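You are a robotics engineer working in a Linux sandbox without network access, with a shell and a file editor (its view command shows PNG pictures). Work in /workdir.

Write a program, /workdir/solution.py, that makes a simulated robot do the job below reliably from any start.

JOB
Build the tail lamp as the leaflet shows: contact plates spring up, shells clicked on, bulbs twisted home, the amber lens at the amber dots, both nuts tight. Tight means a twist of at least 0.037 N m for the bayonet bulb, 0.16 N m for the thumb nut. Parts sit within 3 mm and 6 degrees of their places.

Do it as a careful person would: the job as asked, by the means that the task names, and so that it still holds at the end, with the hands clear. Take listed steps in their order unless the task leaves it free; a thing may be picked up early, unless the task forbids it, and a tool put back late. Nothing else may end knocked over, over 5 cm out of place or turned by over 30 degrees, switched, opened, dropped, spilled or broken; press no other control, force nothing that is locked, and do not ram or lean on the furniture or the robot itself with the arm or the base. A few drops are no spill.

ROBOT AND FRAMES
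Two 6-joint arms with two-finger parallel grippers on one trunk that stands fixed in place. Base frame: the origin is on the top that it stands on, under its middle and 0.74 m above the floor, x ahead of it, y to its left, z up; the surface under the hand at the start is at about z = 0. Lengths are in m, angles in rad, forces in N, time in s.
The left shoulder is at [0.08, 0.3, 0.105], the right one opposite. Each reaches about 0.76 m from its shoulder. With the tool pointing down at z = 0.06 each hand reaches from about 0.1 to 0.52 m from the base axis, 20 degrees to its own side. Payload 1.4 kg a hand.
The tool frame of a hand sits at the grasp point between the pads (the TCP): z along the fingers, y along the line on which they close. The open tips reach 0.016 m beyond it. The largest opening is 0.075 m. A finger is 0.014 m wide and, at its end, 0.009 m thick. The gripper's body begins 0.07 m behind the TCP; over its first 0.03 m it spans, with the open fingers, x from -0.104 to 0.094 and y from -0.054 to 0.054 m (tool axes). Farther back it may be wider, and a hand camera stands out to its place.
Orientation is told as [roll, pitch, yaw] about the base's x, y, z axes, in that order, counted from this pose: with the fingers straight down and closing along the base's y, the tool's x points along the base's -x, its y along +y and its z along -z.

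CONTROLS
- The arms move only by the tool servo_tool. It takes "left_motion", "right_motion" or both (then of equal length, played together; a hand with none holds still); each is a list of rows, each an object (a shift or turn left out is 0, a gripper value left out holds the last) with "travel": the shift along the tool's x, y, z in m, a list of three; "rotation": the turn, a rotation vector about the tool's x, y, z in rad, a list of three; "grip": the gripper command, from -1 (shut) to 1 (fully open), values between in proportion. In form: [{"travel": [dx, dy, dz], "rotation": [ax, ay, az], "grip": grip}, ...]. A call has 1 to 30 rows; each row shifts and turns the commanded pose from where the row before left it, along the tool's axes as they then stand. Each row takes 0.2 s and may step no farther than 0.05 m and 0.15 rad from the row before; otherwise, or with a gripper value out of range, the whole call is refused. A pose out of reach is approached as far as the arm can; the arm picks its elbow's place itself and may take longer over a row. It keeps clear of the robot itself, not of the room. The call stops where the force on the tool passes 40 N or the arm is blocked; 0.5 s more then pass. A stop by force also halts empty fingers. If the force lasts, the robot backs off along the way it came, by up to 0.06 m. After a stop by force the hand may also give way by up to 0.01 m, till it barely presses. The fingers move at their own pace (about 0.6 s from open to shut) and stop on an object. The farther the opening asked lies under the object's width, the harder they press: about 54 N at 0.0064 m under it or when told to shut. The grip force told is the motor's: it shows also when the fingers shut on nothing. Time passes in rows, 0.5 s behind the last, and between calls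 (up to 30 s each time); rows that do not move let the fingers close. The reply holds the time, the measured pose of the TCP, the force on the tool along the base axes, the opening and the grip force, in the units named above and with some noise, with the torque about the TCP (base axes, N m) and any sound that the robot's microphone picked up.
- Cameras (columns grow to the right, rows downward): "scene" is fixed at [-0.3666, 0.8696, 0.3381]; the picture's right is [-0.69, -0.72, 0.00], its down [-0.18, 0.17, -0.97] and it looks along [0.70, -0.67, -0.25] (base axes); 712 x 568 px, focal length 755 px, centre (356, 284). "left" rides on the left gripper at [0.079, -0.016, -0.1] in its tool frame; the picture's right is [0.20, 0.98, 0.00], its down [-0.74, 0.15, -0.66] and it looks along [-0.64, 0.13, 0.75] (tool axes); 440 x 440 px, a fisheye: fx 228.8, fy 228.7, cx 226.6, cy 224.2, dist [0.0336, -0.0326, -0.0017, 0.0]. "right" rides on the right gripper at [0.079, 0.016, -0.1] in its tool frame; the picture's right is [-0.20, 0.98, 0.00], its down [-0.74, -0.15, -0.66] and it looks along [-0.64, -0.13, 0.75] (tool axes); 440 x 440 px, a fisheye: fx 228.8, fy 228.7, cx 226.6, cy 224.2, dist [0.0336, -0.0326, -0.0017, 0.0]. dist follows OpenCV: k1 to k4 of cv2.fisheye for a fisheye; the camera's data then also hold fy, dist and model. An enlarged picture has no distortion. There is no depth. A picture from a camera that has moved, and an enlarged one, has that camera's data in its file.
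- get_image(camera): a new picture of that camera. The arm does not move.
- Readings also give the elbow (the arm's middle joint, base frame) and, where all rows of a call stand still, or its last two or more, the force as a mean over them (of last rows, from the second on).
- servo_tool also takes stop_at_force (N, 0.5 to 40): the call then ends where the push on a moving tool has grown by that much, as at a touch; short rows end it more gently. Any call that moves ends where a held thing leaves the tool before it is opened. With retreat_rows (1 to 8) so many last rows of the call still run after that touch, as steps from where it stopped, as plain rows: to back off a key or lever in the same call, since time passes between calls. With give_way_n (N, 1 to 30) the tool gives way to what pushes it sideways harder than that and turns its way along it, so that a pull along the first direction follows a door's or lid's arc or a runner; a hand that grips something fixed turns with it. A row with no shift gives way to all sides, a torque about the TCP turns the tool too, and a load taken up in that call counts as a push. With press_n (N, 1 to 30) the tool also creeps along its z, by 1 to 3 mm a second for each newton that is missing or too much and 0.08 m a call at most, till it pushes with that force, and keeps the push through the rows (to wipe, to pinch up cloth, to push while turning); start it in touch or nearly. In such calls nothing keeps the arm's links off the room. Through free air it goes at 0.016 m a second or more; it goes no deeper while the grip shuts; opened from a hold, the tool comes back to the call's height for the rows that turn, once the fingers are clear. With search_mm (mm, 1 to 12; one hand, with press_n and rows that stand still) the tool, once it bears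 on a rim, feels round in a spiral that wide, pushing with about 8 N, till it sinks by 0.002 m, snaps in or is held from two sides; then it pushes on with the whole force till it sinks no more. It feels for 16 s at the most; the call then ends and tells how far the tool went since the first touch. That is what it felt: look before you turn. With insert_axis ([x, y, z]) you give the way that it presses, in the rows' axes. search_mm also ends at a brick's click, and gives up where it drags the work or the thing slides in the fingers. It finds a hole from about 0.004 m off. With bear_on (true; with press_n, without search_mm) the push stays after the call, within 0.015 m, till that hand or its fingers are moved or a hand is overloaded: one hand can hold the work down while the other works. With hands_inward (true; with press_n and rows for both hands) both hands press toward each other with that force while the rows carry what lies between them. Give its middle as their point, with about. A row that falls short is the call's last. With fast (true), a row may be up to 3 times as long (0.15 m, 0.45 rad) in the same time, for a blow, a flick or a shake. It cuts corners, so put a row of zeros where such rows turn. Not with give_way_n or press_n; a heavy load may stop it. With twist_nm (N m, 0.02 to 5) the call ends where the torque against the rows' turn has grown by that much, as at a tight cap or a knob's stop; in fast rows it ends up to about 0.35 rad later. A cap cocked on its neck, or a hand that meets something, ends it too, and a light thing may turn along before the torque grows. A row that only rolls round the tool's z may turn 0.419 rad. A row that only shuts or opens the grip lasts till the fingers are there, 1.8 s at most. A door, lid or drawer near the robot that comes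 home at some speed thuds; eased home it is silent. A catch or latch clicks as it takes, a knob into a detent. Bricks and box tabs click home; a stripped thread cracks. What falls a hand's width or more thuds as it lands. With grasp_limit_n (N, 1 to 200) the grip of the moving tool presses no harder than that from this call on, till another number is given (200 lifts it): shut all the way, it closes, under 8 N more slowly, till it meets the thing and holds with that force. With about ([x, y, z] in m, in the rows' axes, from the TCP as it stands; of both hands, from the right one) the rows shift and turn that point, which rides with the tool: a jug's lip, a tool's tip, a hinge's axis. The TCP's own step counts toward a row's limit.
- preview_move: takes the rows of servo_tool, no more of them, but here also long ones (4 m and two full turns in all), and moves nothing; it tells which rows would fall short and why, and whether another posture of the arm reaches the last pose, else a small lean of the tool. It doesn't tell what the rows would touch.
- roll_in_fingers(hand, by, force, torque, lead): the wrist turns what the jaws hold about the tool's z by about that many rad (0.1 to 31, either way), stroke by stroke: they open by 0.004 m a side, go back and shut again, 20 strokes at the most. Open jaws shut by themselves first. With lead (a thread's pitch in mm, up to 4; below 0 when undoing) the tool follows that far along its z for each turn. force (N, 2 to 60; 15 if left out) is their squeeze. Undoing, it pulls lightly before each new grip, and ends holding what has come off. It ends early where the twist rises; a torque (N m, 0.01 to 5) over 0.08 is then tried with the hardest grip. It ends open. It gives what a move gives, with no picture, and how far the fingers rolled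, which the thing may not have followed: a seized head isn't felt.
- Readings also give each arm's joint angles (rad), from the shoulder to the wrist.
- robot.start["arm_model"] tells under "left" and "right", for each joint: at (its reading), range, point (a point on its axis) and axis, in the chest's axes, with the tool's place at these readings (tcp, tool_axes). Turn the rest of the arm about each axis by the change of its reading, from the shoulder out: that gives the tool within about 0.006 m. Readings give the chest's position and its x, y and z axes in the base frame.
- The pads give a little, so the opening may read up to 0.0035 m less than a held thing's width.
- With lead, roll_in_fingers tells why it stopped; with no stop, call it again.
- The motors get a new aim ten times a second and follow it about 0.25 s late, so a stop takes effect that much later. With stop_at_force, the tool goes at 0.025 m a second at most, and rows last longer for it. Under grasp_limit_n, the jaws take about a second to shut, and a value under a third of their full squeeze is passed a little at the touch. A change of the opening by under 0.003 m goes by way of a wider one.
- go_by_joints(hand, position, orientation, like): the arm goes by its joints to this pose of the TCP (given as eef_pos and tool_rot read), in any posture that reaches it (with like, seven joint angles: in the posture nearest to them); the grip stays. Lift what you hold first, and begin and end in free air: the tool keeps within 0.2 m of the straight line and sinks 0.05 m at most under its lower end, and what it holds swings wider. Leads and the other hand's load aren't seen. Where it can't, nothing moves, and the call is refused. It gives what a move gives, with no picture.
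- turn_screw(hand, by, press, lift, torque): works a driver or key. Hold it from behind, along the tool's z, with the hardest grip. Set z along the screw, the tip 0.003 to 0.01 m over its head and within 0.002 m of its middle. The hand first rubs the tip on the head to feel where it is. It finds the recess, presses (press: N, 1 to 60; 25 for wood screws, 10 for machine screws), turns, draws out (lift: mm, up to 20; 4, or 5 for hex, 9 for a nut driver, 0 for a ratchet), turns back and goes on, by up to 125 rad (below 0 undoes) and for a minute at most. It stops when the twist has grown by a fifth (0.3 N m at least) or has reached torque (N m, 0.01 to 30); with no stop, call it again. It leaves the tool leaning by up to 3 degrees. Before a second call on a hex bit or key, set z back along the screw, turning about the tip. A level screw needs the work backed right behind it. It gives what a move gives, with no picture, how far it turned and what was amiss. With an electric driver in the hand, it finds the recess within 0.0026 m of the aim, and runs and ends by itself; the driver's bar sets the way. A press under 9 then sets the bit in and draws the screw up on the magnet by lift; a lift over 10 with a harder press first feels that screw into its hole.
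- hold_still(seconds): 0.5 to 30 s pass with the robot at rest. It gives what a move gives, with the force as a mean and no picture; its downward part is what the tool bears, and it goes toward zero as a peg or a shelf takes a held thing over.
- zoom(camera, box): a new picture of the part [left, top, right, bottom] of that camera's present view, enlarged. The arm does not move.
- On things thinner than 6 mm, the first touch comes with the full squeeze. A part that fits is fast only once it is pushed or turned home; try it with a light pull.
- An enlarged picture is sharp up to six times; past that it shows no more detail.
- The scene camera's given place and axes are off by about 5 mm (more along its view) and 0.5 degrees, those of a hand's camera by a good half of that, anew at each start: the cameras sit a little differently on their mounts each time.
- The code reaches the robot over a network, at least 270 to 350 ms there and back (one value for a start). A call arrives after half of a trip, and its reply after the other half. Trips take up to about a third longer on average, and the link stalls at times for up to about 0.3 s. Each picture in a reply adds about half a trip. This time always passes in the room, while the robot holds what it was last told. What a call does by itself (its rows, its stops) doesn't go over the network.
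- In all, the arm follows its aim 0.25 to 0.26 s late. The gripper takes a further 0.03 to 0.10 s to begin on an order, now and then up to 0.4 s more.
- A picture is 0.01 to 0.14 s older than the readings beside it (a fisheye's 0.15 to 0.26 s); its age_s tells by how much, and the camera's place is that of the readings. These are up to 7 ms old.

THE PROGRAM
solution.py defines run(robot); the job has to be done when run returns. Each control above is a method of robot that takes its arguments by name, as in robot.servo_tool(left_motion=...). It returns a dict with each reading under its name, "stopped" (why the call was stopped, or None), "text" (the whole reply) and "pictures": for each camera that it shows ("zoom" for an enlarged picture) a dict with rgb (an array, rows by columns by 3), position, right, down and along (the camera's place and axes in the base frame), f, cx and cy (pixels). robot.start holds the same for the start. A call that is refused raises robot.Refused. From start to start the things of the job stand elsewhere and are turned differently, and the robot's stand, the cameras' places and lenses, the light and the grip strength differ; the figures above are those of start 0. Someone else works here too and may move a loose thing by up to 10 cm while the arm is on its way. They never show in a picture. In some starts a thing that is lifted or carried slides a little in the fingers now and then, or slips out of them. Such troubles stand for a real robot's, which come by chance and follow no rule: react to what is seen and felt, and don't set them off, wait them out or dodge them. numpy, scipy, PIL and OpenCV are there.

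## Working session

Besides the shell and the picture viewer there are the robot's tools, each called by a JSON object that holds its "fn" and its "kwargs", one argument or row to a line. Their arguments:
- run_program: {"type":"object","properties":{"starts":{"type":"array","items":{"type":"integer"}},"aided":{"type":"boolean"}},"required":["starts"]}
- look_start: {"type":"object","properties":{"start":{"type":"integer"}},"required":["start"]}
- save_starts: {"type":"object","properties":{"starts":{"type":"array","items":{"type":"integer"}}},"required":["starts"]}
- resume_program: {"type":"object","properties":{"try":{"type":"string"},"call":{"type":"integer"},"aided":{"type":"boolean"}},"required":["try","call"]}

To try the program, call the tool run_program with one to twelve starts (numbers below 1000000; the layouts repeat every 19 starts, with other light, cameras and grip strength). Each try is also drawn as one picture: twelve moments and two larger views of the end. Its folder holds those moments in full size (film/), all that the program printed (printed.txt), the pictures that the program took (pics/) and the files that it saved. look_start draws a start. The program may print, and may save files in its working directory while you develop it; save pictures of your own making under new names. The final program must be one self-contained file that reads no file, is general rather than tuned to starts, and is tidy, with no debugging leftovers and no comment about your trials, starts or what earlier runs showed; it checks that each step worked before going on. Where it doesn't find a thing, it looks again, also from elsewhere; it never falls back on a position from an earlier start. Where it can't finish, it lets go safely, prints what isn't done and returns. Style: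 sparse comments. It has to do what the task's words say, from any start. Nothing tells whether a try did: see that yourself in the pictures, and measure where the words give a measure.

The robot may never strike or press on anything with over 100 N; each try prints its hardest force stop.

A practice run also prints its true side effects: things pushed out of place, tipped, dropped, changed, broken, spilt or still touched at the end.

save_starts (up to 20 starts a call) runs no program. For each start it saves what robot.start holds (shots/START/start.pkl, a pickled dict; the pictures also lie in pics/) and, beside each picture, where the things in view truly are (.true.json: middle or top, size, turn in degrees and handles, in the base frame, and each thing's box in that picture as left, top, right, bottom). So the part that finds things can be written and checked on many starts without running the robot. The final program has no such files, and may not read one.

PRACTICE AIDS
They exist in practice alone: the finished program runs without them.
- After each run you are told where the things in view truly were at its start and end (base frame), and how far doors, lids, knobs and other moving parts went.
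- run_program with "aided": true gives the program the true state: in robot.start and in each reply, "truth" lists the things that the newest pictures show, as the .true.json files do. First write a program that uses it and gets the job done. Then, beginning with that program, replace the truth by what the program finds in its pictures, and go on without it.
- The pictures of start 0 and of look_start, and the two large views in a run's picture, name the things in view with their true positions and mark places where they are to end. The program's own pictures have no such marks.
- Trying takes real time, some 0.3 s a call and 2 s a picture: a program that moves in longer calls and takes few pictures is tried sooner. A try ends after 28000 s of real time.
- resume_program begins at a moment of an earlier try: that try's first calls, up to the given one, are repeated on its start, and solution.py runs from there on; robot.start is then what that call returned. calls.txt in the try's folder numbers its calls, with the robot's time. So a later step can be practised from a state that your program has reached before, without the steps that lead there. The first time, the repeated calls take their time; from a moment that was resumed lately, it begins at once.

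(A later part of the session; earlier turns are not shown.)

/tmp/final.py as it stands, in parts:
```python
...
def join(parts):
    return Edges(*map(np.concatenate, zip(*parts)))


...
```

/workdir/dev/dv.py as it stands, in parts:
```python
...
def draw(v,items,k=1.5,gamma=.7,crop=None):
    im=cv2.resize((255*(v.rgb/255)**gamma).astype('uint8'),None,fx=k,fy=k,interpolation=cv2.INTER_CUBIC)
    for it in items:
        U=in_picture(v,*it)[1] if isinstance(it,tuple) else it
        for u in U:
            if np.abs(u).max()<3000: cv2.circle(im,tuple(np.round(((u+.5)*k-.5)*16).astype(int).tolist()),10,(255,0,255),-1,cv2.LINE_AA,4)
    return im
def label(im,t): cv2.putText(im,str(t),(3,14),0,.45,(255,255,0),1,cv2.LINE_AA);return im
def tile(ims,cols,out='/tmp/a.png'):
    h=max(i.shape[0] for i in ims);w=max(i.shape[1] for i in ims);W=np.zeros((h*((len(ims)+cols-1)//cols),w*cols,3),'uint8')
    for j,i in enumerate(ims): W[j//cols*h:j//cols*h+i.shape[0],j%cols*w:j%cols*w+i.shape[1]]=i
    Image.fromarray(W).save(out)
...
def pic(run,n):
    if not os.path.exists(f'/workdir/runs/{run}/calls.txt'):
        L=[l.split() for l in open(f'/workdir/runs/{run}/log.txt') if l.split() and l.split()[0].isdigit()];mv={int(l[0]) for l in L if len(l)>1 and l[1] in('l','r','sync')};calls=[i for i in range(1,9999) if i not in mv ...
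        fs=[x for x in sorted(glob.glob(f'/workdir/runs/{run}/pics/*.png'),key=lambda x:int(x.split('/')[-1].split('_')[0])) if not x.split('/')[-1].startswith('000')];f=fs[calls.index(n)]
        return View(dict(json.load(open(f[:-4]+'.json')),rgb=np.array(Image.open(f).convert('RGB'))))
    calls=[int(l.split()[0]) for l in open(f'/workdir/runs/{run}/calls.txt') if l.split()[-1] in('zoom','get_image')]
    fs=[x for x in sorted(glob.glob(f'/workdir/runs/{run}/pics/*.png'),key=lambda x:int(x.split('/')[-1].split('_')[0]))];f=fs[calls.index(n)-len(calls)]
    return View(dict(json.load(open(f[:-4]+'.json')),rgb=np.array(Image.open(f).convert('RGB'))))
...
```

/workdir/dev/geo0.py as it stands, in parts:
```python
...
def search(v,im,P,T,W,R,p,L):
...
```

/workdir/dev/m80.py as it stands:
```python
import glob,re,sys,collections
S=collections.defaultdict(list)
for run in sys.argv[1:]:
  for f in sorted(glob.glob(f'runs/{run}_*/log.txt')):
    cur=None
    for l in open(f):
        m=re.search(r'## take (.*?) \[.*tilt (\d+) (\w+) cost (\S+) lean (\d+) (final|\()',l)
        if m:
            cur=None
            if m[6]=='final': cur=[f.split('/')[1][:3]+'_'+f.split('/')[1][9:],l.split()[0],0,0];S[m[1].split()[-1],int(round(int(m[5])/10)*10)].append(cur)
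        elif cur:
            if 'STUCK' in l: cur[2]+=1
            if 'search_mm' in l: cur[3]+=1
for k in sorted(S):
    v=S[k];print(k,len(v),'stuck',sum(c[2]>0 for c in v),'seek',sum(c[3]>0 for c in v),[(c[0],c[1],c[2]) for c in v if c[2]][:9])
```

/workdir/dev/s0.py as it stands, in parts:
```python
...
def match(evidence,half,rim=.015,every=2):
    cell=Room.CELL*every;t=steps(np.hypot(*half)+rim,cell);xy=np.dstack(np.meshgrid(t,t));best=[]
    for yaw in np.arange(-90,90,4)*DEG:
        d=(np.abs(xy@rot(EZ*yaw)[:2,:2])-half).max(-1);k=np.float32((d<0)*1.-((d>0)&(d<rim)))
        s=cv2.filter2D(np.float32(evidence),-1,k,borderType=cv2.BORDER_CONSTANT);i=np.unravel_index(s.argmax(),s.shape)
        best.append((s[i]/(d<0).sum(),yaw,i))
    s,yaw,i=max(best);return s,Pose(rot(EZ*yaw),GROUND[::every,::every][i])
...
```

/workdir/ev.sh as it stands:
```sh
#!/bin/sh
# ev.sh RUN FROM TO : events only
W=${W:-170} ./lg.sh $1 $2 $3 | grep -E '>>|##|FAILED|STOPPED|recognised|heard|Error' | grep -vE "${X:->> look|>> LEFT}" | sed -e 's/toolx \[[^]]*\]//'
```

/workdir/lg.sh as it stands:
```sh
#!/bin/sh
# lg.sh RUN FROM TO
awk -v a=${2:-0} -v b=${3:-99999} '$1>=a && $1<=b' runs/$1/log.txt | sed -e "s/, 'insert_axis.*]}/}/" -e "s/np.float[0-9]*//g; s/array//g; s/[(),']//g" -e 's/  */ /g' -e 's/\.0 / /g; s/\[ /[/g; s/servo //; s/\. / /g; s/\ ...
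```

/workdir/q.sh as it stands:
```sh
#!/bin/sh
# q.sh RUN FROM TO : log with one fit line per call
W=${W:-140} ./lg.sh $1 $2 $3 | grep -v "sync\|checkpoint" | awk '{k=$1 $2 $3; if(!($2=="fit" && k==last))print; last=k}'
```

View /tmp/a.png

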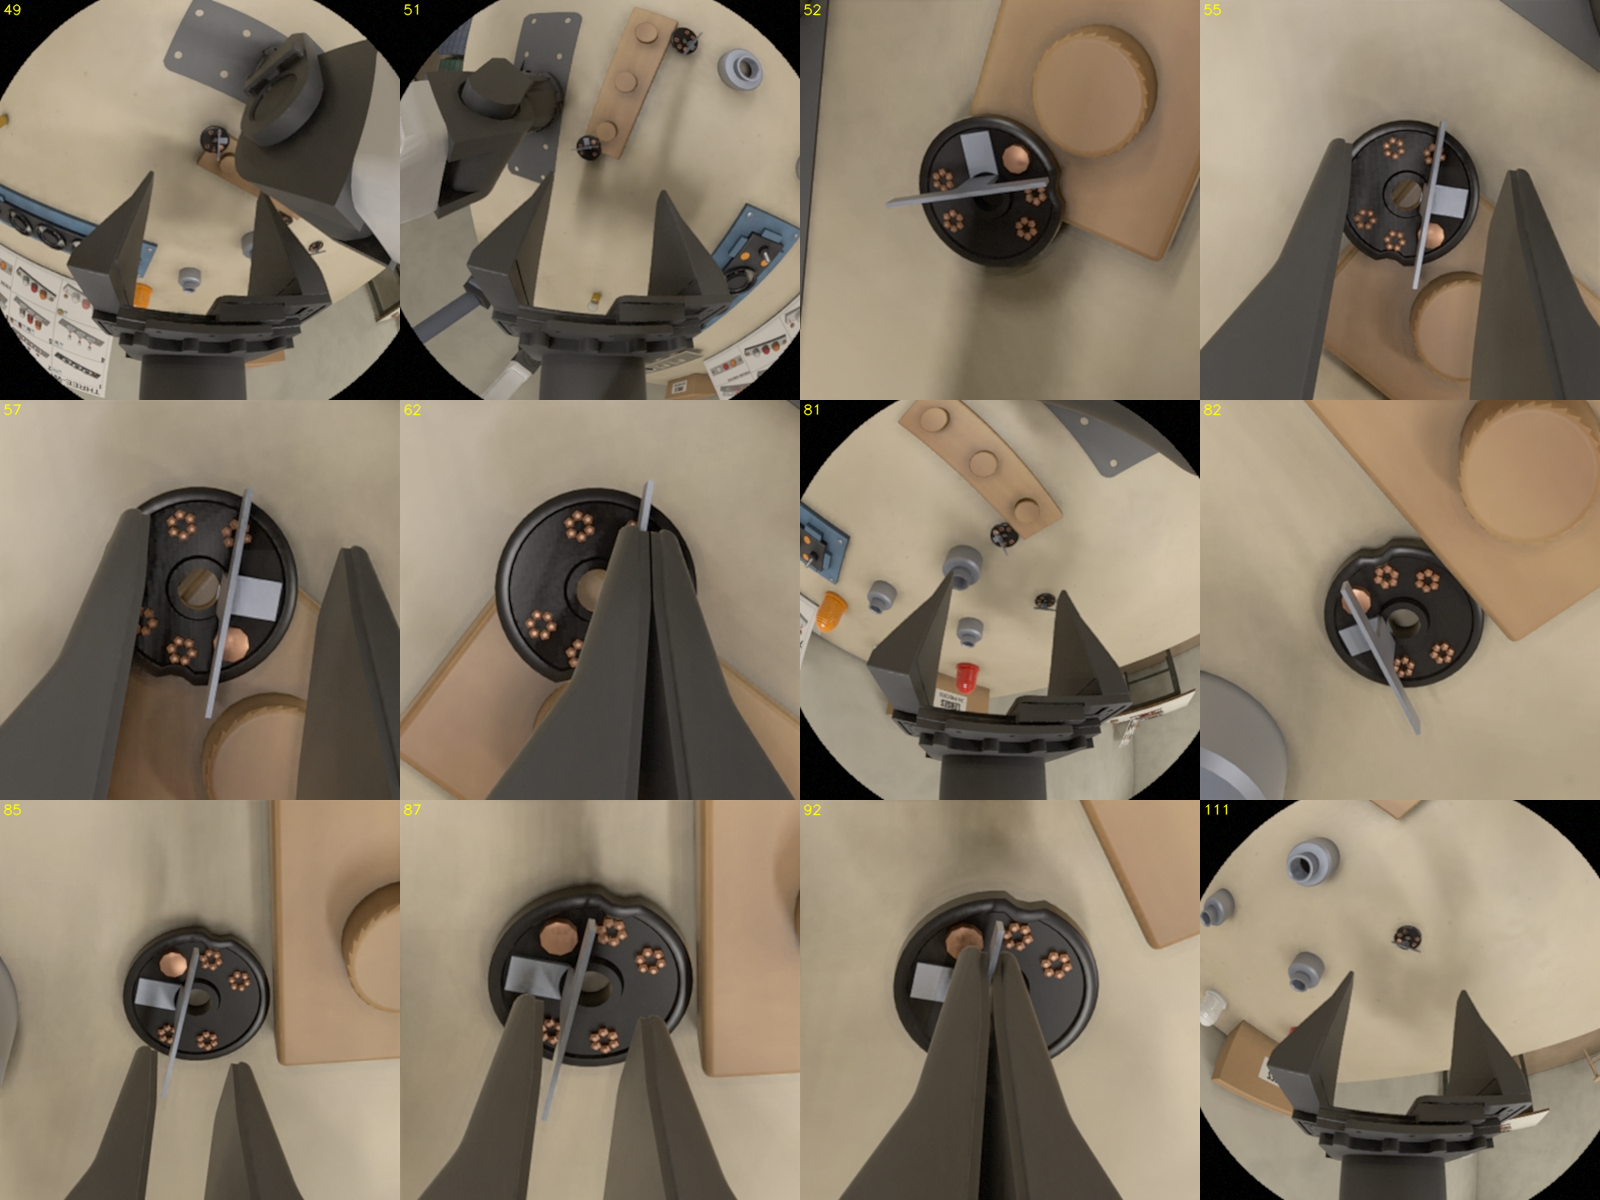

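```bash
cd /workdir && cat > dev/v1.py <<'E'
exec(open('/workdir/dev/dv.py').read())
import sys
run=sys.argv[1];ims=[]
for n in map(int,sys.argv[3:]):
    for m in range(n,n+20):
        try: v=pic(run,m);break
        except ValueError: pass
    k=int(os.environ.get('S',330))/v.size.max();ims.append(label(draw(v,[],k),m))
tile(ims,int(sys.argv[2]))
E
python3 dev/v1.py 035_start55 4 152 161 166 168 203 215 245 259 275 278 288 362 && echo ok
```

```text
ok
```

View /tmp/a.png

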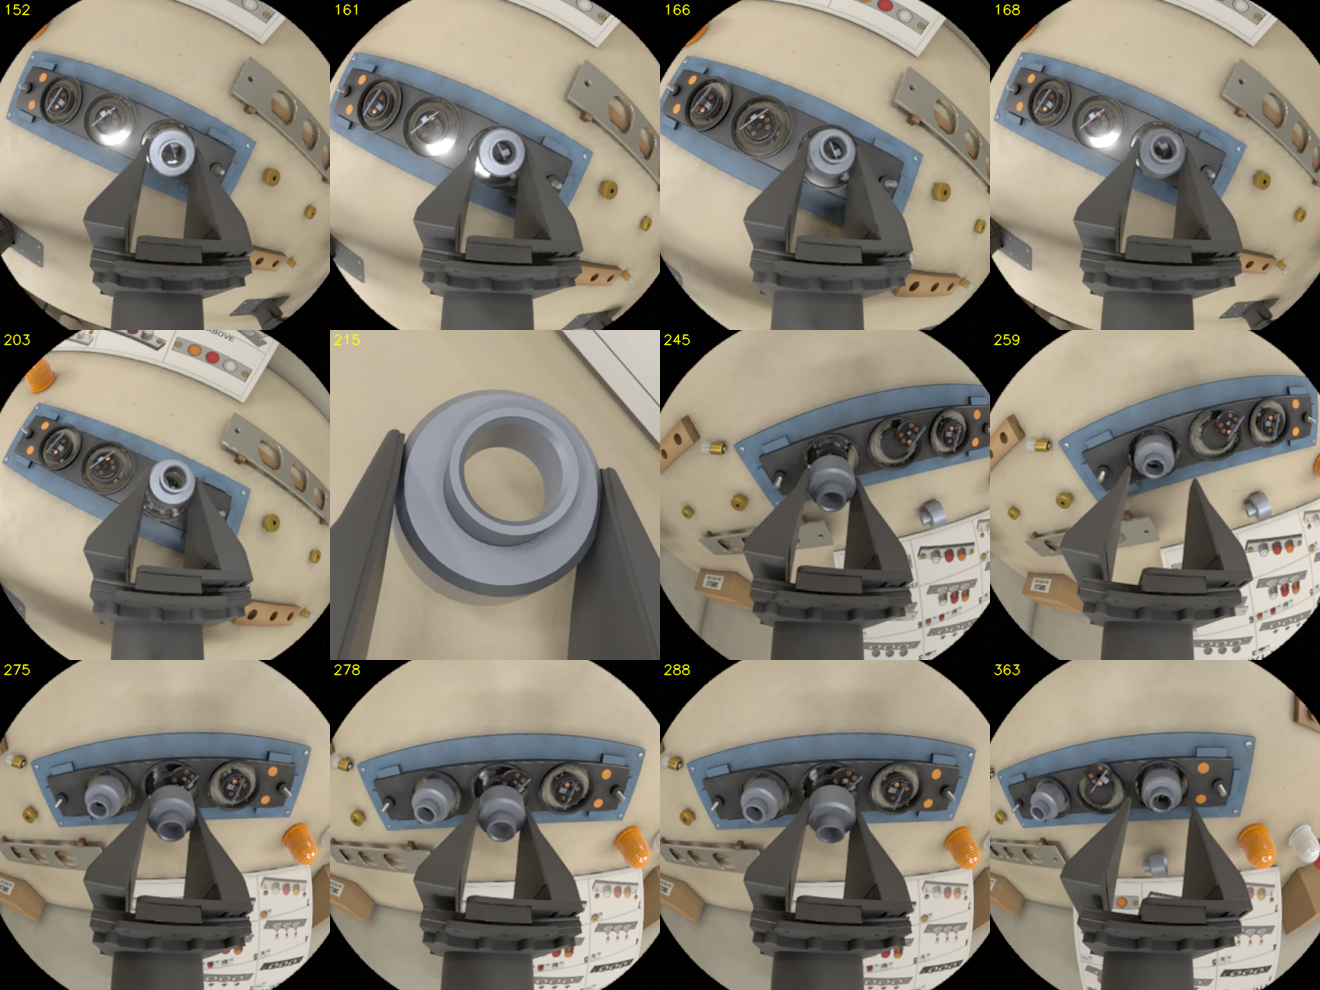

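```bash
cd /workdir; W=170 ./q.sh 035_start47 65 200 | grep -v "settled\|fit " | grep -E ">>|##|press_n|FAILED" | cut -c1-130; echo; W=170 ./q.sh 035_start56 48 125 | grep -v "settled\|fit " | grep -E ">>|##|press_n|FAILED" | cut -c1-130;  ./ev.sh 035_start56 125 330 | grep "##" | cut -c1-130; ./ev.sh 035_start47 200 420 | grep "##" | cut -c1-130
```

```text
65 ## take contact plate [220.1 209.7 3 ] tilt 0 left cost 5 lean 30 final 0
77 >> look contact_plate -66 l est [5.3 5.4 34.4] tilt 1 true 5 5 34 -59 2
80 >> look contact_plate -66 l est [-0.5 0.7 26.7] tilt 0 true -1 0 27 -60 1
84 l 12 t221 [359 -165.5 41.4] F [1 -2 5] Tz0.03 w27 {press_n: 4} 
86 >> pressed contact_plate -66 l est [1.7 -1.5 21.3] tilt 1 true -1 -3 23 -59 1
87 l 20 t240 [356.1 -166.8 39.6] F [-1 6 5] Tz0.17 w27 {search_mm: 3 press_n: 8} [the left tool went since the first touch: [-0.00
90 >> STUCK contact_plate -66 l est [1.2 -4.4 22.2] tilt 7 true 0 -3 21 -59 7
93 >> look contact_plate -66 l est [-1.9 -2.3 32.3] tilt 0 true -3 -3 33 -60 1
96 >> look contact_plate -66 l est [-0.8 0.9 27.4] tilt 0 true -2 0 27 -59 1
99 >> look contact_plate -66 l est [-0.6 1.1 26.8] tilt 0 true -1 0 27 -59 1
102 >> look contact_plate -66 l est [-0 0.3 25.9] tilt 0 true -1 -1 26 -59 1
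103 l 12 t268 [358.3 -163.5 39.1] F [-1 1 10] Tz-0.01 w27 {press_n: 4} 
105 >> pressed contact_plate -66 l est [0.4 1.1 19.8] tilt 0 true -1 0 20 -59 1
106 >> entered contact_plate -66 l est [0.4 1.1 19.8] tilt 0 true -1 0 20 -59 1
110 >> sits True [-0.7 1.7 0.3 -0.5 0.5 0.3]
111 >> LEFT contact_plate -66 l est [0 1.5 39.7] tilt 0 true -1 0 20 -59 0
111 ## examine contact plate [137.2 177.7 3 ] 0.88
115 ## take contact plate [136.3 177.4 13.2] tilt 28 left cost 5.1 lean 43 final 0
124 >> MOVED plate board [0.154 0.101 0.009] [0.152 0.097 0.009] -80 -79.0
127 >> look contact_plate 0 l est [-0.9 -0.3 36.9] tilt 0 true -1 0 36 -75 2
130 >> look contact_plate 0 l est [-2.1 -0 28.3] tilt 0 true -3 0 28 -75 3
134 l 12 t325 [356.9 -103.5 45.2] F [-3 5 7] Tz0.00 w0.3 {press_n: 4} 
136 >> pressed contact_plate 0 l est [1.9 0.2 24.8] tilt 1 true -2 -1 23 -76 5
137 l 20 t340 [348.6 -101 42.8] F [-4 4 10] Tz-0.03 w0.3 {search_mm: 3 press_n: 8} [the left tool went since the first touch: [-0.
140 >> STUCK contact_plate 0 l est [-5.2 2.2 24.5] tilt 9 true -9 0 22 -75 12
143 >> look contact_plate 0 l est [-1.8 -4.4 31.2] tilt 1 true -3 -5 30 -75 3
148 >> look contact_plate 0 l est [-2.2 0.7 23.3] tilt 0 true -4 0 23 -75 3
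152 >> look contact_plate 0 l est [-1.6 -0.8 27.6] tilt 0 true -3 -1 27 -75 3
156 >> look contact_plate 0 l est [-1.8 -0.1 26.2] tilt 0 true -3 -1 26 -75 3
158 l 12 t378 [356.5 -103.7 45.1] F [-2 3 7] Tz-0.07 w0.3 {press_n: 4} 
160 >> pressed contact_plate 0 l est [1.2 0.7 24.5] tilt 1 true -3 -1 23 -75 4
161 l 20 t395 [342.2 -107.7 41.9] F [0 -1 11] Tz0.00 w0.3 {search_mm: 4 press_n: 8} [the left tool went since the first touch: [-0
164 >> STUCK contact_plate 0 l est [-11.9 -3.6 23.2] tilt 7 true -12 -4 21 -75 10
167 >> look contact_plate 0 l est [-1.9 0.4 26.7] tilt 1 true -3 0 26 -75 3
170 >> look contact_plate 0 l est [-1.6 -0.4 26.6] tilt 0 true -3 -1 26 -75 3
173 >> look contact_plate 0 l est [-2.5 -0.2 25.8] tilt 0 true -4 -1 25 -75 2
176 >> look contact_plate 0 l est [-1.6 -0.4 26.2] tilt 0 true -3 -1 26 -75 2
178 l 12 t426 [356.2 -104.2 44.9] F [-3 -3 7] Tz-0.02 w0.3 {press_n: 4} 
180 >> pressed contact_plate 0 l est [0.5 0.6 24.1] tilt 2 true -3 -1 23 -75 4
181 l 20 t442 [341.7 -106.8 42.1] F [0 1 9] Tz-0.01 w0.3 {search_mm: 5 press_n: 8} [the left tool went since the first touch: [-0.
184 >> STUCK contact_plate 0 l est [-11.7 -2.2 23.3] tilt 8 true -12 -2 21 -75 11
184 FAILED in run the contact plate does not go into its place
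184 ## recover
189 l 20 t456 [134.5 180.5 30.5] F [0 -1 6] Tz-0.07 w0.3 {press_n: 3} ["left hand out of reach approached as far as the arm can: r
190 FAILED in put_down the left hand did not get where it was sent
195 l 20 t466 [135.1 179.5 32.3] F [-1 0 3] Tz-0.02 w0.3 {press_n: 3} ["left hand out of reach approached as far as the arm can: r
196 FAILED in put_down the left hand did not get where it was sent
198 ## examine contact plate [136.7 175.3 3 ] 1.00

50 ## take contact plate [245.8 -96.6 13.4] tilt 89 right cost 4.8 lean 43 final 0
62 >> look contact_plate -66 r est [1 -0.1 38.1] tilt 3 true 1 0 38 -166 0
65 >> look contact_plate -66 r est [0.2 -1.9 35.6] tilt 12 true 0 -1 34 -165 4
68 r 12 t174 [348.1 -270.6 43.8] F [-4 2 8] Tz-0.03 w0.4 {press_n: 4} 
70 >> pressed contact_plate -66 r est [0.2 -1.7 23.2] tilt 1 true 1 -1 20 -164 7
71 r 20 t187 [356 -268.7 44.7] F [1 4 9] Tz-0.09 w0.4 {search_mm: 3 press_n: 8} [the right tool went since the first touch: [0.007
74 >> STUCK contact_plate -66 r est [8.5 -3.8 24.8] tilt 5 true 8 -3 23 -163 3
77 >> look contact_plate -66 r est [-1.1 -1.5 28.6] tilt 0 true -2 -2 26 -165 8
82 >> look contact_plate -66 r est [0.9 0.1 25 ] tilt 7 true 0 0 25 -164 8
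86 >> look contact_plate -66 r est [0.6 -0.8 30.4] tilt 2 true 0 -1 29 -165 1
89 >> look contact_plate -66 r est [0.5 -1.8 29.9] tilt 0 true -1 -1 29 -164 1
91 r 12 t227 [347.5 -265.8 52.4] F [-2 -3 6] Tz0.12 w0.4 {press_n: 4} 
93 >> pressed contact_plate -66 r est [0.6 -0.5 31.4] tilt 1 true 0 -1 30 -164 2
94 r 20 t238 [349.8 -267.3 46.7] F [-3 -3 5] Tz0.05 w0.4 {search_mm: 4 press_n: 8} stopped in row 20 right hand: it sank and bears
97 >> STUCK contact_plate -66 r est [2.6 -1.6 27.1] tilt 3 true 2 -2 24 -162 2
100 >> look contact_plate -66 r est [0.8 -1.9 31.8] tilt 0 true 0 -1 30 -164 1
105 >> look contact_plate -66 r est [1 -2.5 32.4] tilt 11 true 0 -1 31 -164 2
110 >> look contact_plate -66 r est [-0.2 0.9 23.2] tilt 6 true -1 0 22 -164 9
113 >> look contact_plate -66 r est [-0.2 -1.2 26.9] tilt 2 true -1 -2 25 -164 3
116 r 12 t281 [346.8 -266 49.5] F [-1 0 6] Tz0.05 w0.4 {press_n: 4} 
118 >> pressed contact_plate -66 r est [-0.4 -0.2 27.6] tilt 0 true -1 -1 27 -164 1
119 r 20 t301 [348.1 -259.1 44.7] F [-3 -8 9] Tz0.14 w0.4 {search_mm: 5 press_n: 8} [the right tool went since the first touch: [0
122 >> STUCK contact_plate -66 r est [-0.2 4.5 24.4] tilt 2 true 0 3 23 -162 3
122 FAILED in run the contact plate does not go into its place
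122 ## recover
130 ## examine contact plate [247.2 -90.8 16.2] 1.00
142 ## take contact plate [248.4 -92.8 13.3] tilt 87 right cost 4.8 lean 43 final 0
214 ## recover
222 ## examine contact plate [178.4 118.4 3 ] 0.67
227 ## take contact plate [176.7 116.8 3 ] tilt 0 right cost 0.3 lean 0 final 0
255 ## examine contact plate [308 171.5 3 ] 0.56
260 ## take contact plate [303.6 174.9 3 ] tilt 0 right cost 1.3 lean 30 final 0
266 ## recover
268 ## examine contact plate [303.6 174.9 3 ] 1.00
275 ## take contact plate [281.2 269 3 ] tilt 0 left cost 1.9 lean 37 final 0
301 ## examine contact plate [249.3 -88.5 15.7] 1.00
310 ## take contact plate [254.2 -94.8 13.3] tilt 87 right cost 5.8 lean 43 final 0
202 ## take contact plate [137.5 176.6 8 ] tilt 24 left cost 5 lean 37 final 0
269 ## recover
281 ## examine contact plate [138.3 175.2 3 ] 1.00
285 ## examine contact plate [133.5 189.3 3 ] 1.00
288 ## examine contact plate [133.7 189.9 3 ] 1.00
291 ## take contact plate [133.8 189.8 3 ] tilt 0 left cost 6.6 lean 20 final 0
319 ## survey
371 ## examine contact plate [166 11.7 3 ] 0.78
378 ## take contact plate [165.6 7.9 7.9] tilt 24 right cost 0.6 lean 10 final 0
406 ## examine socket shell [245.2 80.9 16.9] 0.90
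411 ## take socket shell [246.7 80.1 16.9] tilt 0 right cost 0.7 lean 10 final 0
```

```bash
cd /workdir && cat > dev/m81.py <<'E'
import glob,re,sys,collections,numpy as np
S=collections.defaultdict(list)
for run in sys.argv[1:]:
  for f in sorted(glob.glob(f'runs/{run}_*/log.txt')):
    cur=None
    for l in open(f):
        m=re.search(r'## take (.*?) \[.*tilt (\d+) (\w+) cost (\S+) lean (\d+) (final|\()',l)
        if m: cur=(m[1].split()[-1],m[2],m[5]);mv=[];continue
        m=re.match(r'(\d+)\s+[lr] (\d+) t\d+ \[(.*?)\] F \[(.*?)\] Tz\S+ w(\S+)',l)
        if cur and m:
            if 'grasp_limit' in l:
                S[cur[0]].append((mv[-1][1][2],f.split('/')[1][:3]+'_'+f.split('/')[1][9:],m[1],cur[1:],[int(x[1][2]) for x in mv[-3:]],m[5]));cur=None
            else: mv.append((np.array(m[3].split(),float),np.array(m[4].split(),float)))
for k in S:
    v=S[k];print(k,len(v),np.percentile([x[0] for x in v],[5,50,90]))
    for x in v:
        if x[0]>=7: print('   ',x[1:])
E
python3 dev/m81.py 033 035; cat src/j_survey.py | sed -n 1,210p
```

```text
plate 80 [-2.  2.  7.]
    ('033_47', '73', ('0', '20'), [14, 32, 31], '0.0')
    ('033_47', '190', ('0', '20'), [2, 6, 12], '0.4')
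    ('033_47', '343', ('0', '10'), [2, 11, 10], '0.5')
    ('033_52', '120', ('0', '0'), [0, 6, 10], '0.6')
    ('035_47', '388', ('24', '10'), [3, 9, 7], '0.4')
    ('035_48', '60', ('0', '30'), [2, 11, 10], '0.0')
    ('035_48', '90', ('0', '0'), [2, 23, 25], '0.4')
    ('035_52', '122', ('0', '30'), [3, 7, 7], '0.2')
    ('035_56', '150', ('87', '43'), [0, 7, 9], '0.2')
shell 65 [-1.  2.  3.]
bulb 75 [-2.  2.  3.]
    ('033_55', '223', ('84', '38'), [1, 15, 19], '17.2')
lens 56 [-3.  2.  3.]
bezel 19 [-2.  1.  3.]
nut 31 [-1.5  2.   3. ]
    ('033_52', '502', ('0', '30'), [2, 11, 14], '22.9')
# ---------------------------------------------------------------- surveying the table

TINT = np.array([[1 / 3, 1 / 3, 1 / 3], [-1, 0, 1], [-0.5, 1, -0.5]])
COARSE = GROUND[::2, ::2]

# The least and greatest width (mm) of a blob of each shade, and the height of its middle.
BLOBS = dict(amber=(35, 80, 30), red=(35, 80, 30), white=(35, 80, 30), slate=(22, 52, 20), brass=(7, 32, 9), dark=(13, 36, 5))
Blob = namedtuple("Blob", "shade place width")

# Swing and posture (degrees) of the left arm from which its camera looks down on the table.
NEAR, MID, FAR = (-10, 99, 96, 0, 0), (-8, 82, 96, 15, 100), (12, 68, 96, -14, -105)
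INNER = [(0, *MID), (-30, *MID), (-60, *MID), (-45, *FAR), (-15, *FAR), (-55, *NEAR), (-5, *NEAR)]
OUTER = [(15, *FAR), (45, *FAR), (75, *FAR), (85, *MID), (55, *MID), (25, *MID), (45, *NEAR)]


def disc(size):
    return cv2.getStructuringElement(cv2.MORPH_ELLIPSE, (int(size) | 1,) * 2)


def table_colour(views):
    ground = COARSE[::2, ::2].reshape(-1, 3)
    ground = ground[(np.abs(ground[:, 0] - 0.3) < 0.2) & (np.abs(ground[:, 1]) < 0.45)]
    colours = []
    for view in views:
        u = view.pixels(ground)
        colours.append(sample(view.log, u[view.shows(u) & (norm(ground - view.pose.p) < 0.45)]))
    return np.median(np.vstack(colours) @ TINT.T, 0)


def shades(view, table):
    """Masks of the colours that tell things apart, by lightness, blueness and greenness beyond the table's."""
    tints = np.float32(view.log @ TINT.T - table)
    light, blue, green = cv2.split(tints)
    _, soft_blue, soft_green = cv2.split(cv2.GaussianBlur(tints, (0, 0), 1.2))
    amber = (blue < -1.1) & (green > 0)
    return dict(amber=amber, red=green < -0.3, brass=(green > 0.09) & (blue < -0.22) & ~amber,
                white=(soft_blue > 0.12) & (soft_blue < 0.29) & (light > -0.25),
                slate=(blue > 0.27) & (blue < 0.6) & (green < 0) & (light > -1),
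                dark=(light < -0.75) & (blue > -0.35), jig=blue > 0.6,
                grey=(soft_blue > 0.07) & (soft_blue < 0.3) & (light > -0.9) & (light < 0.1),
                wood=(soft_blue < -0.2) & (np.abs(soft_green) < 0.09),
                table=(soft_blue > -0.15) & (soft_blue < 0.09) & (np.abs(soft_green) < 0.05) & (light > -0.75))


def blobs(view, masks):
    found = []
    for shade, (least, most, z) in BLOBS.items():
        mask = cv2.morphologyEx(np.uint8(masks[shade] & (view.hidden == 0)), cv2.MORPH_CLOSE, disc(5 if shade == "dark" else 3))
        _, _, boxes, centres = cv2.connectedComponentsWithStats(cv2.morphologyEx(mask, cv2.MORPH_OPEN, disc(3)))
        for (x, y, w, h, area), centre in zip(boxes[1:], centres[1:]):
            place = view.on_plane(centre, z * MM)
            size = 1 / view.scale(place) / MM
            width = 2 * np.sqrt(area / np.pi) * size
            if least < width < most and max(w, h) * size < 1.4 * most and norm(place - view.pose.p) < 0.5:
                found.append(Blob(shade, place, width))
    return found


def from_above(view, images, z):
    """Images of a view laid on the coarse ground grid at a height; zero where the view does not show it."""
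    u = view.pixels(COARSE + EZ * z)
    shown = view.shows(u) & (norm(COARSE - view.pose.p) < 0.55)
    return np.array([sample(np.float32(image), u) * shown for image in images])


def best_rectangle(evidence, half):
    """Where a rectangle holds most evidence and its surroundings least: a score and its pose."""
    along = steps(np.hypot(*half) + 0.015, 2 * Room.CELL)
    grid, tries = np.dstack(np.meshgrid(along, along)), []
    for yaw in np.arange(-90, 90, 4) * DEG:
        outside = (np.abs(grid @ rot(EZ * yaw)[:2, :2]) - half).max(-1)
        kernel = np.float32(np.where(outside < 0, 1, -1.0 * (outside < 0.015)))
        score = cv2.filter2D(np.float32(evidence), -1, kernel, borderType=cv2.BORDER_CONSTANT) / (outside < 0).sum()
        tries.append((score.max(), Pose(rot(EZ * yaw), COARSE.reshape(-1, 3)[score.argmax()])))
    return max(tries, key=lambda t: t[0])


def visit(cell, arm, stations):
    """Pictures from those stations that lie within the span of the work."""
    side, views = np.sign(arm.link.base[1]), []
    low, high = cell.span()
    for station in stations:
        q = np.radians(station) * [side, 1, 1, 1, side, side]
        _, tip, points, axes = arm.link.chain(q)
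        ends = np.array([tip, points[4] + 0.06 * axes[4]])[:, 1]
        if station in INNER or (ends.min() - 0.06 > low and ends.max() < high):
            if not views and arm.tool.p[2] < 0.11:
                arm.travel(cell.belief.tool(arm.hand, q), OPENING)
            else:
                arm.follow(np.linspace(arm.q, q, 30))
            views.append((arm, arm.look()))
    return views


def find_lamp(cell, views):
    """Finds the blue jig, calibrates both arms on it and tells its ends apart by the amber dots."""
    belief = cell.belief
    maps = []
    for arm, view in views:
        masks = shades(view, arm.table)
        maps.append(from_above(arm.unblocked(view), [np.where(masks["jig"], 1, np.where(masks["dark"], 0.3, -1))], 8 * MM)[0])
    bluest = np.argsort([-(evidence > 0.5).sum() for evidence in maps])[:4]
    _, pose, first = max(((*best_rectangle(maps[i], (0.052, 0.165)), views[i][1]) for i in bluest), key=lambda t: t[0])
    belief.x[:3] = *pose.p[:2], unrot(pose.R)[2]

    def worth(arm, view):
        return len(in_picture(arm.unblocked(view), LAMP, belief.lamp())[0]) / norm(view.pose.p - belief.lamp().p)
    sighted = []
    for arm, view in sorted(views, key=lambda pair: -worth(*pair) - 1e4 * (pair[1] is first)):
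        belief.forget(arm.hand, np.ones(6))
        if worth(arm, view) > 300 and arm.sight_lamp(view, 50):
            sighted.append((arm, view))
    for hand in HANDS:
        belief.forget(hand, np.ones(6))
    if len(sighted) < 2:
        raise Failed("the lamp's back is not to be seen")
    dots = np.array([[(x, k * 108, 16) for x in (-18, 18)] for k in (1, -1)]) * MM
    warmth = []
    for arm, view in sighted:
        view = arm.unblocked(view)
        u = view.pixels(belief.lamp()(dots))
        warmth.append(np.where(view.shows(u), sample(view.log, u) @ TINT[1], np.nan))
    belief.x[2] += np.pi * np.argmin(np.nanmedian(np.array(warmth).transpose(1, 0, 2).reshape(2, -1), 1))


def map_ground(cell, bare, wood):
    """Boards are low; anything wide is taken to be as high as a carton and to rise behind, as the leaflet does."""
    bare, wood = (cv2.resize(np.uint8(mask), Room.SHAPE[::-1], interpolation=cv2.INTER_NEAREST) for mask in (bare, wood))
    _, labels, boxes, _ = cv2.connectedComponentsWithStats(cv2.morphologyEx(bare, cv2.MORPH_OPEN, disc(5)), connectivity=4)
    cell.bare = labels == 1 + np.argmax(boxes[1:, 4])
    taken = ~cell.bare & ~Room.under(cell.belief.lamp()(block((-60, -175, 0), (60, 175, 0)))) & (GROUND[..., 0] > 0.13)
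    wide = cv2.morphologyEx(np.uint8(taken), cv2.MORPH_OPEN, disc(0.095 / Room.CELL))
    for _ in range(7):
        wide = cv2.dilate(wide, np.ones((3, 3))) & taken
    cell.fixtures = np.float32(np.where(wide, 0.135 + Room.CELL * np.cumsum(wide, 1), 0.01 * wood))


def likely_kind(shade, width):
    return THUMB if shade == "brass" and width > 19.5 else next(kind for kind in KINDS if kind.shade == shade)


def plausible(cell, shade, place):
    """Whether a blob may be a loose part rather than a bit of the robot, the lamp or the surroundings."""
    x, y, _ = np.abs(cell.belief.lamp().inv(place))
    low, high = cell.span()
    on_lamp = x < 0.036 and y < 0.146 and (shade == "dark" or min(abs(y - 0.108), y, abs(y - 0.066)) < 0.012 and x < 0.024)
    on_robot = any(Room.under(corners)[Room.index(place)] for corners in cell.robot_parts)
    return not (on_lamp or on_robot) and place[0] > 0.02 and low < place[1] < high and cell.fixtures[Room.index(place)] < 0.1


def note_blobs(cell, found, seen):
    """Adds a thing for each cluster of blobs that no bigger thing accounts for."""
    clusters = []
    for blob in found:
        near = [c for c in clusters if c[0].shade == blob.shade and norm(np.median([b.place for b in c], 0) - blob.place) < 0.024]
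        (near[0] if near else clusters.append([]) or clusters[-1]).append(blob)
    for cluster in sorted(clusters, key=lambda c: (list(BLOBS).index(c[0].shade), -len(c))):
        shade, place = cluster[0].shade, flat(np.median([blob.place for blob in cluster], 0))
        row, column = Room.index(place)
        votes = len(cluster) / (seen[row // 2, column // 2] + 1)
        covered = any(np.min(norm(flat(thing.points - place))) < 0.012 or norm(flat(thing.middle - place)) < 0.03
                      if thing.kind is not FRAME else (np.abs(thing.pose.inv(place))[:2] < (0.045, 0.15)).all()
                      for thing in cell.things)
        if votes > 0.2 and not covered and plausible(cell, shade, place):
            cell.things.append(Thing(likely_kind(shade, np.median([blob.width for blob in cluster])), Pose(p=place), votes))


def note_bezel(cell, views, evidence):
    low, high = cell.span()
    evidence = evidence * (cell.fixtures[::2, ::2] < 0.05) * (COARSE[..., 0] > 0.1) * (COARSE[..., 1] > low) * (COARSE[..., 1] < high)
    for _ in range(3):
        _, pose = best_rectangle(evidence, (0.029, 0.138))
        evidence[Room.under(pose(block((-40, -150, 0), (40, 150, 0))))[::2, ::2]] = 0
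        pose = pose.shifted(EZ * 0.014)
        shown = sorted(views, key=lambda view: -len(in_picture(view, BEZEL, pose)[0]) / norm(view.pose.p - pose.p))
        for view in shown[:3]:
            fit = locate(view, BEZEL, pose, spread([0.02, 0.02, 0.008], [2 * DEG, 2 * DEG, 6 * DEG]), 0.035, 0.01, 6 * DEG)
            if fit.share > 0.55 and fit.count > 100:
                cell.things.append(Thing(FRAME, fit.pose, 1.0))
                return


def survey(cell, first=False):
    """Looks over the whole table with both hands, maps it and notes every loose thing anew."""
    views = []
    for stations in (INNER, OUTER):
        for arm in cell.arms:
            if not first:
                cell.engage(arm)
            views += visit(cell, arm, stations)
        if first and stations is INNER:
            for arm in cell.arms:
                arm.table = table_colour([arm.unblocked(view) for owner, view in views if owner is arm])
            find_lamp(cell, views)
    cell.things = [thing for thing in cell.things if thing.seat is not None]
    sums, found, clear = 0, [], []
    for arm, view in views:
        masks = shades(view, arm.table)
        clear.append(arm.unblocked(view))
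        found += blobs(clear[-1], masks)
        sums += np.vstack([from_above(clear[-1], [masks["table"], masks["wood"], masks["grey"] | True], 0),
                           from_above(clear[-1], [masks["grey"] - 0.5 * masks["table"]], 0.017)])
    table, wood, seen, grey = sums
    if first:
        map_ground(cell, table > 0.35 * seen, wood > 0.5 * seen)
    if not any(thing.kind is FRAME for thing in cell.things):
        note_bezel(cell, clear, grey / np.maximum(seen, 2))
    note_blobs(cell, found, seen)
```

```bash
cd /workdir && cat > dev/m82.py <<'E'
import glob,re,sys
for run in sys.argv[1:]:
  for f in sorted(glob.glob(f'runs/{run}_*/log.txt')):
    out=[];st=[]
    for l in open(f):
        m=re.search(r'>> stroke (\S+) stop (\S+) Tz (\S+)',l)
        if m: st.append((int(m[1]),None if m[2]=='None' else int(m[2]),float(m[3])))
        if '>> tight' in l:
            tot=sum(a if b is None else b for a,b,_ in st[:-1]);out.append('%s%d:%s'%('' if 'True' in l else 'FALSE',tot,'/'.join('%.2f'%s[2] for s in st[-3:]).replace('0.','.')));st=[]
    print(f.split('/')[1][9:],*out)
E
python3 dev/m82.py 035; W=170 ./q.sh 035_start54 668 690 | grep -v "settled\|fit " | cut -c1-200; grep -c "heard" runs/035_*/log.txt | tr '\n' ' '; grep -ho "heard: [a-z ]*" runs/035_*/log.txt | sort | uniq -c
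```

```text
39 90:.08/.00/.17 105:.02/.06/.25 104:-.04/.08/.18 2199:.13/.01/.32 2190:-.02/-.02/.40
40 127:-.01/-.02/.16 120:.02/.05/.16 128:.06/.06/.15 2227:.14/.03/.35 2219:-.04/.00/.42
43 104:.02/.00/.12 97:-.03/.04/.14 104:-.03/.09/.11 2182:.09/.02/.36 2333:.05/.00/.43
47 120:-.04/.11/.21 7:.05/.18 90:.02/.08/.21 90:-.03/.09/.20 2169:-.04/-.02/.40 2182:.14/-.03/.40
48 97:-.03/.11/.21 104:-.02/.04/.18 120:-.01/.06/.20 2182:.12/.00/.29 2190:-.02/.09/.40
50 90:.00/.11/.17 104:-.01/.03/.18 105:-.02/.07/.18 2204:-.01/.12/.26 2182:-.01/.02/.15
51 90:.01/.10/.13 120:-.04/.03/.17 97:-.03/-.02/.22 2204:.02/.16/.39 2219:-.02/-.01/.43
52 90:-.03/.03/.21 90:.02/.09/.23 97:.03/.03/.26 2190:.02/.07/.29 2189:-.02/-.02/.40
53 97:-.03/.09/.24 90:.04/.03/.24 90:-.03/.09/.21 2182:.10/-.04/.42 2182:.11/-.01/.46
54 97:-.06/.06/.14 157:.06/-.05/.18 90:.03/.07/.21 2182:.10/.05/.25 2176:-.03/-.01/.43 7:.04/.33
55
56 90:-.03/.04/.22 104:.03/.08/.25 105:.00/.11/.20 2184:.00/.03/.42 2190:.03/.01/.46
668 l 26 t1609 [363.5 85.4 48.6] F [6 -4 1] Tz-0.03 w32.6 
669 l 1 t1610 [364 85.5 48.7] F [-1 0 0] Tz-0.04 w22.7 {grasp_limit_n: 35} 
670 l 26 t1616 [364.3 86.5 48.3] F [-5 6 -1] Tz-0.29 w22.7 {twist_nm: 0.18} stopped in row 18 left hand: the torque grew by the amount asked; the commanded pose is now th
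671 >> stroke 172 stop 112 Tz -0.03 off [0.6 0.7 -1 ]
672 >> turned thumb_nut -125 l est [0.6 0.7 27.8] tilt 0 true -1 0 28 -84 0
673 l 19 t1623 [362.6 87.7 49.7] F [5 -3 0] Tz-0.06 w32.3 
674 l 1 t1624 [363.2 86.4 49.3] F [5 -4 0] Tz0.00 w22.7 {grasp_limit_n: 35} 
675 l 26 t1626 [363.6 86.2 49.1] F [7 -4 2] Tz-0.12 w22.7 {twist_nm: 0.18} stopped in row 3 left hand: the torque grew by the amount asked; the commanded pose is now the 
676 >> stroke 172 stop 0 Tz -0.01 off [-0.1 -0 -0.2]
677 >> turned thumb_nut -125 l est [-0.1 -0 28.4] tilt 0 true 0 0 28 -87 0
678 l 4 t1629 [362.9 85.8 49.9] F [-6 4 -1] Tz0.43 w22.5 
678 >> stroke 15 stop None Tz 0.43 off [-0.9 -0.2 1 ]
678 >> tight True
679 l 1 t1630 [362.7 85.5 50.1] F [0 -1 0] Tz-0.01 w36.4 ["left hand out of reach approached as far as the arm can: row 1 row 1: the arm cant take that pose from this pos
680 FAILED in run the left hand did not get where it was sent
680 ## recover
681 l 1 t1633 [362.7 83.4 50.5] F [1 -1 0] Tz0.03 w50.9 
682 l 5 t1634 [361.4 84.5 72.7] F [1 -1 -2] Tz0.04 w50.9 
682 ## examine thumb nut [363.7 86 36.9] 1.00
683 l 10 t1638 [367 85 117.4] F [6 -4 2] Tz0.02 w50.9 
684 l 1 t1640 [366.6 85.1 116.7] F [0 1 0] Tz0.00 w75 
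686 recognised thumb nut 0.77 [363.8 84.7 27.8] 0
686 ## take thumb nut [363.8 84.7 35.3] tilt 0 left cost 1 lean 0 final 172
687 l 1 t1655 [366.8 85.1 116.8] F [0 0 -1] Tz0.00 w33.5 
688 l 12 t1659 [364.6 84.9 75.4] F [-2 1 1] Tz-0.07 w33.5 
690 l 5 t1662 [366 86.7 56.3] F [0 0 2] Tz0.06 w33.5 
runs/035_start39/log.txt:3 runs/035_start40/log.txt:3 runs/035_start43/log.txt:3 runs/035_start47/log.txt:5 runs/035_start48/log.txt:3 runs/035_start50/log.txt:3 runs/035_start51/log.txt:3 runs/035_start52/log.txt:3 runs/035_start53/log.txt:3 runs/035_start54/log.txt:3 runs/035_start55/log.txt:2 runs/035_start56/log.txt:3       1 heard: pop
     36 heard: snap
```

```bash
cd /workdir && grep -n "pop" runs/035_start47/log.txt | cut -c1-60; n=$(grep "pop" runs/035_start47/log.txt | head -1 | cut -d' ' -f1); W=400 ./q.sh 035_start47 $((n-10)) $((n+45)) | grep -v "settled\|fit " | sed -e 's/the commanded pose is now.*heard/ heard/' -e 's/the readings are from.*heard/ heard/' | cut -c1-170;  W=170 ./q.sh 035_start50 692 704 | grep -v "settled\|fit " | cut -c1-140
```

```text
967:533   r 18 t1277 [364.1 -37.2  65.8] F [5 5 5] Tz-0.12 w
524 >> look bulb 66 r est [1.6 -1 56 ] tilt 0 true 2 -1 55 131 2
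525 r 5 t1245 [364.5 -37.6 84.7] F [-1 -1 2] Tz-0.01 w17.2 
526 r 20 t1250 [364.9 -38.4 79.7] F [-4 -3 2] Tz0.00 w17.2 {press_n: 4} 
528 >> pressed bulb 66 r est [0.5 -1.7 47 ] tilt 1 true 2 -1 47 131 3
529 r 20 t1260 [364.7 -39.3 69 ] F [0 0 3] Tz0.00 w17.2 {search_mm: 3 press_n: 8} stopped in row 20 right hand: it sank and bears again or is held from two sides; the com
532 >> entered bulb 66 r est [3 -1.2 36.1] tilt 3 true 1 0 36 133 6
533 r 18 t1277 [364.1 -37.2 65.8] F [5 5 5] Tz-0.12 w17.1 {twist_nm: 0.07 press_n: 4} stopped in row 17 right hand: the torque grew by the amount asked;  heard: pop]
534 >> stroke 120 stop 120 Tz -0.04 off [0.2 1.1 -3.6]
535 >> turned bulb 66 r est [0.1 1.1 32.5] tilt 1 true 0 0 34 19 0
536 r 19 t1284 [366.2 -37.6 70.6] F [4 5 1] Tz-0.06 w28.3 
537 r 1 t1285 [366.6 -37.7 71.5] F [5 5 3] Tz-0.02 w17.3 {grasp_limit_n: 16} 
538 r 18 t1287 [366.1 -37.8 71.2] F [4 4 3] Tz-0.08 w17.1 {twist_nm: 0.07} stopped in row 3 right hand: the torque grew by the amount asked; the commanded pose is now the
539 >> stroke 120 stop 0 Tz 0.11 off [0.8 -0.2 2.6]
540 >> turned bulb 66 r est [0.8 -0.2 35.1] tilt 1 true 0 0 35 23 0
541 r 4 t1290 [364.8 -37.6 72.5] F [-4 -6 0] Tz0.21 w17.8 
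541 >> stroke 15 stop None Tz 0.21 off [-1.2 0 1.4]
541 >> tight True
543 r 8 t1294 [366.4 -39.2 69.9] F [1 3 9] Tz0.07 w17.8 {press_n: 10} 
546 r 8 t1298 [367 -40 63.6] F [-4 0 18] Tz-0.01 w17.9 {press_n: 20} 
548 r 1 t1301 [366.7 -40.6 64.8] F [0 2 2] Tz0.00 w31.8 
549 r 6 t1303 [367.5 -39.7 96.4] F [-1 -1 -4] Tz0.01 w31.8 
550 >> LEFT bulb 66 r est [2.9 -2.3 60.4] tilt 2 true 0 0 34 19 0
550 ## take bulb [365.2 -37.6 48 ] tilt 2 right cost 1.2 lean 0 final 195
551 r 6 t1306 [364.4 -37 97.1] F [0 -1 -3] Tz-0.05 w31.8 
553 r 4 t1309 [364.5 -36.4 82 ] F [-4 -6 -2] Tz0.06 w31.8 
555 r 5 t1312 [364.3 -35.4 71 ] F [0 -1 3] Tz-0.02 w31.8 
556 r 3 t1313 [365 -36.2 70.3] F [0 0 2] Tz-0.05 w31.8 
557 r 1 t1315 [364.8 -37.4 69.5] F [3 4 4] Tz-0.06 w17.3 {grasp_limit_n: 16} 
558 r 20 t1320 [364.9 -37.5 69.3] F [2 4 6] Tz-0.08 w17.3 {press_n: 4} 
560 >> pressed bulb 66 r est [0.1 -0.5 33.6] tilt 2 true 0 0 34 19 0
561 >> entered bulb 66 r est [0.1 -0.5 33.6] tilt 2 true 0 0 34 19 0
562 r 18 t1324 [365.5 -37.5 69.5] F [2 4 3] Tz-0.12 w17.4 {twist_nm: 0.07 press_n: 4} stopped in row 3 right hand: the torque grew by the amount asked; the commanded pose
563 >> stroke 120 stop 7 Tz 0.05 off [0.8 -0.1 -0.1]
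564 >> turned bulb 66 r est [0.8 -0.1 33.6] tilt 0 true 0 0 34 22 0
565 r 5 t1327 [364.8 -37.5 69.2] F [-4 -6 -1] Tz0.18 w17.4 
565 >> stroke 22 stop None Tz 0.18 off [-0.5 -0.3 -0.4]
565 >> tight True
567 r 8 t1331 [365.8 -38.9 67.8] F [0 4 13] Tz0.04 w17.4 {press_n: 10} 
570 r 8 t1335 [366.1 -39.5 63.1] F [-2 3 22] Tz0.01 w17.6 {press_n: 20} [heard: snap]
572 r 1 t1338 [367.8 -38.9 64.9] F [-4 -4 -1] Tz0.00 w31.3 
573 r 6 t1340 [368.3 -38.9 93.7] F [1 0 -3] Tz-0.02 w31.3 
574 >> LEFT bulb 66 r est [4.5 -1.9 57.7] tilt 2 true 0 0 34 19 0
574 ## examine bulb [326.6 -405.7 18.3] 0.55
575 r 28 t1349 [327.7 -405.5 98.4] F [0 0 3] Tz-0.02 w31.3 
576 r 1 t1351 [328 -405.4 96.9] F [4 -1 1] Tz0.00 w75 
578 recognised bulb 0.78 [331.2 -409.1 -2 ] 1
578 ## take bulb [331.2 -409.1 18.3] tilt 0 right cost 1.2 lean 0 final 195
692 r 22 t1712 [352.8 -336.3 48.1] F [3 -1 0] Tz-0.08 w32.3 
693 r 1 t1713 [352.8 -336.5 48.1] F [7 0 1] Tz-0.03 w22.7 {grasp_limit_n: 35} 
694 r 22 t1718 [352 -336.7 47.7] F [0 0 -1] Tz-0.12 w22.7 {twist_nm: 0.18} stopped in row 9 right hand: the torque grew by the amount asked;
695 >> stroke 142 stop 52 Tz -0.01 off [0.1 0 -0.8]
696 >> turned thumb_nut -125 r est [0.1 0 27.1] tilt 0 true 0 0 28 -138 0
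697 r 11 t1723 [349.2 -337 49.5] F [2 0 -1] Tz-0.04 w32.5 
698 r 1 t1725 [349.4 -336.6 49.6] F [6 -2 0] Tz-0.05 w22.8 {grasp_limit_n: 35} 
699 r 22 t1726 [350.1 -336.1 49.5] F [6 0 2] Tz-0.26 w22.8 {twist_nm: 0.18} stopped in row 3 right hand: the torque grew by the amount asked
700 >> stroke 142 stop 0 Tz 0.02 off [-1.8 -0.2 1.1]
701 >> turned thumb_nut -125 r est [-1.8 -0.3 29 ] tilt 0 true 0 0 28 -137 0
702 r 4 t1730 [351.4 -336.7 50 ] F [-6 0 0] Tz0.15 w22.5 
702 >> stroke 15 stop None Tz 0.15 off [-0.5 -0.3 0.6]
702 >> tight True
703 r 1 t1731 [351.7 -336.8 50 ] F [-1 1 1] Tz0.00 w36.5 
704 r 5 t1733 [350.1 -336 74.8] F [1 0 -4] Tz-0.01 w36.5 
```

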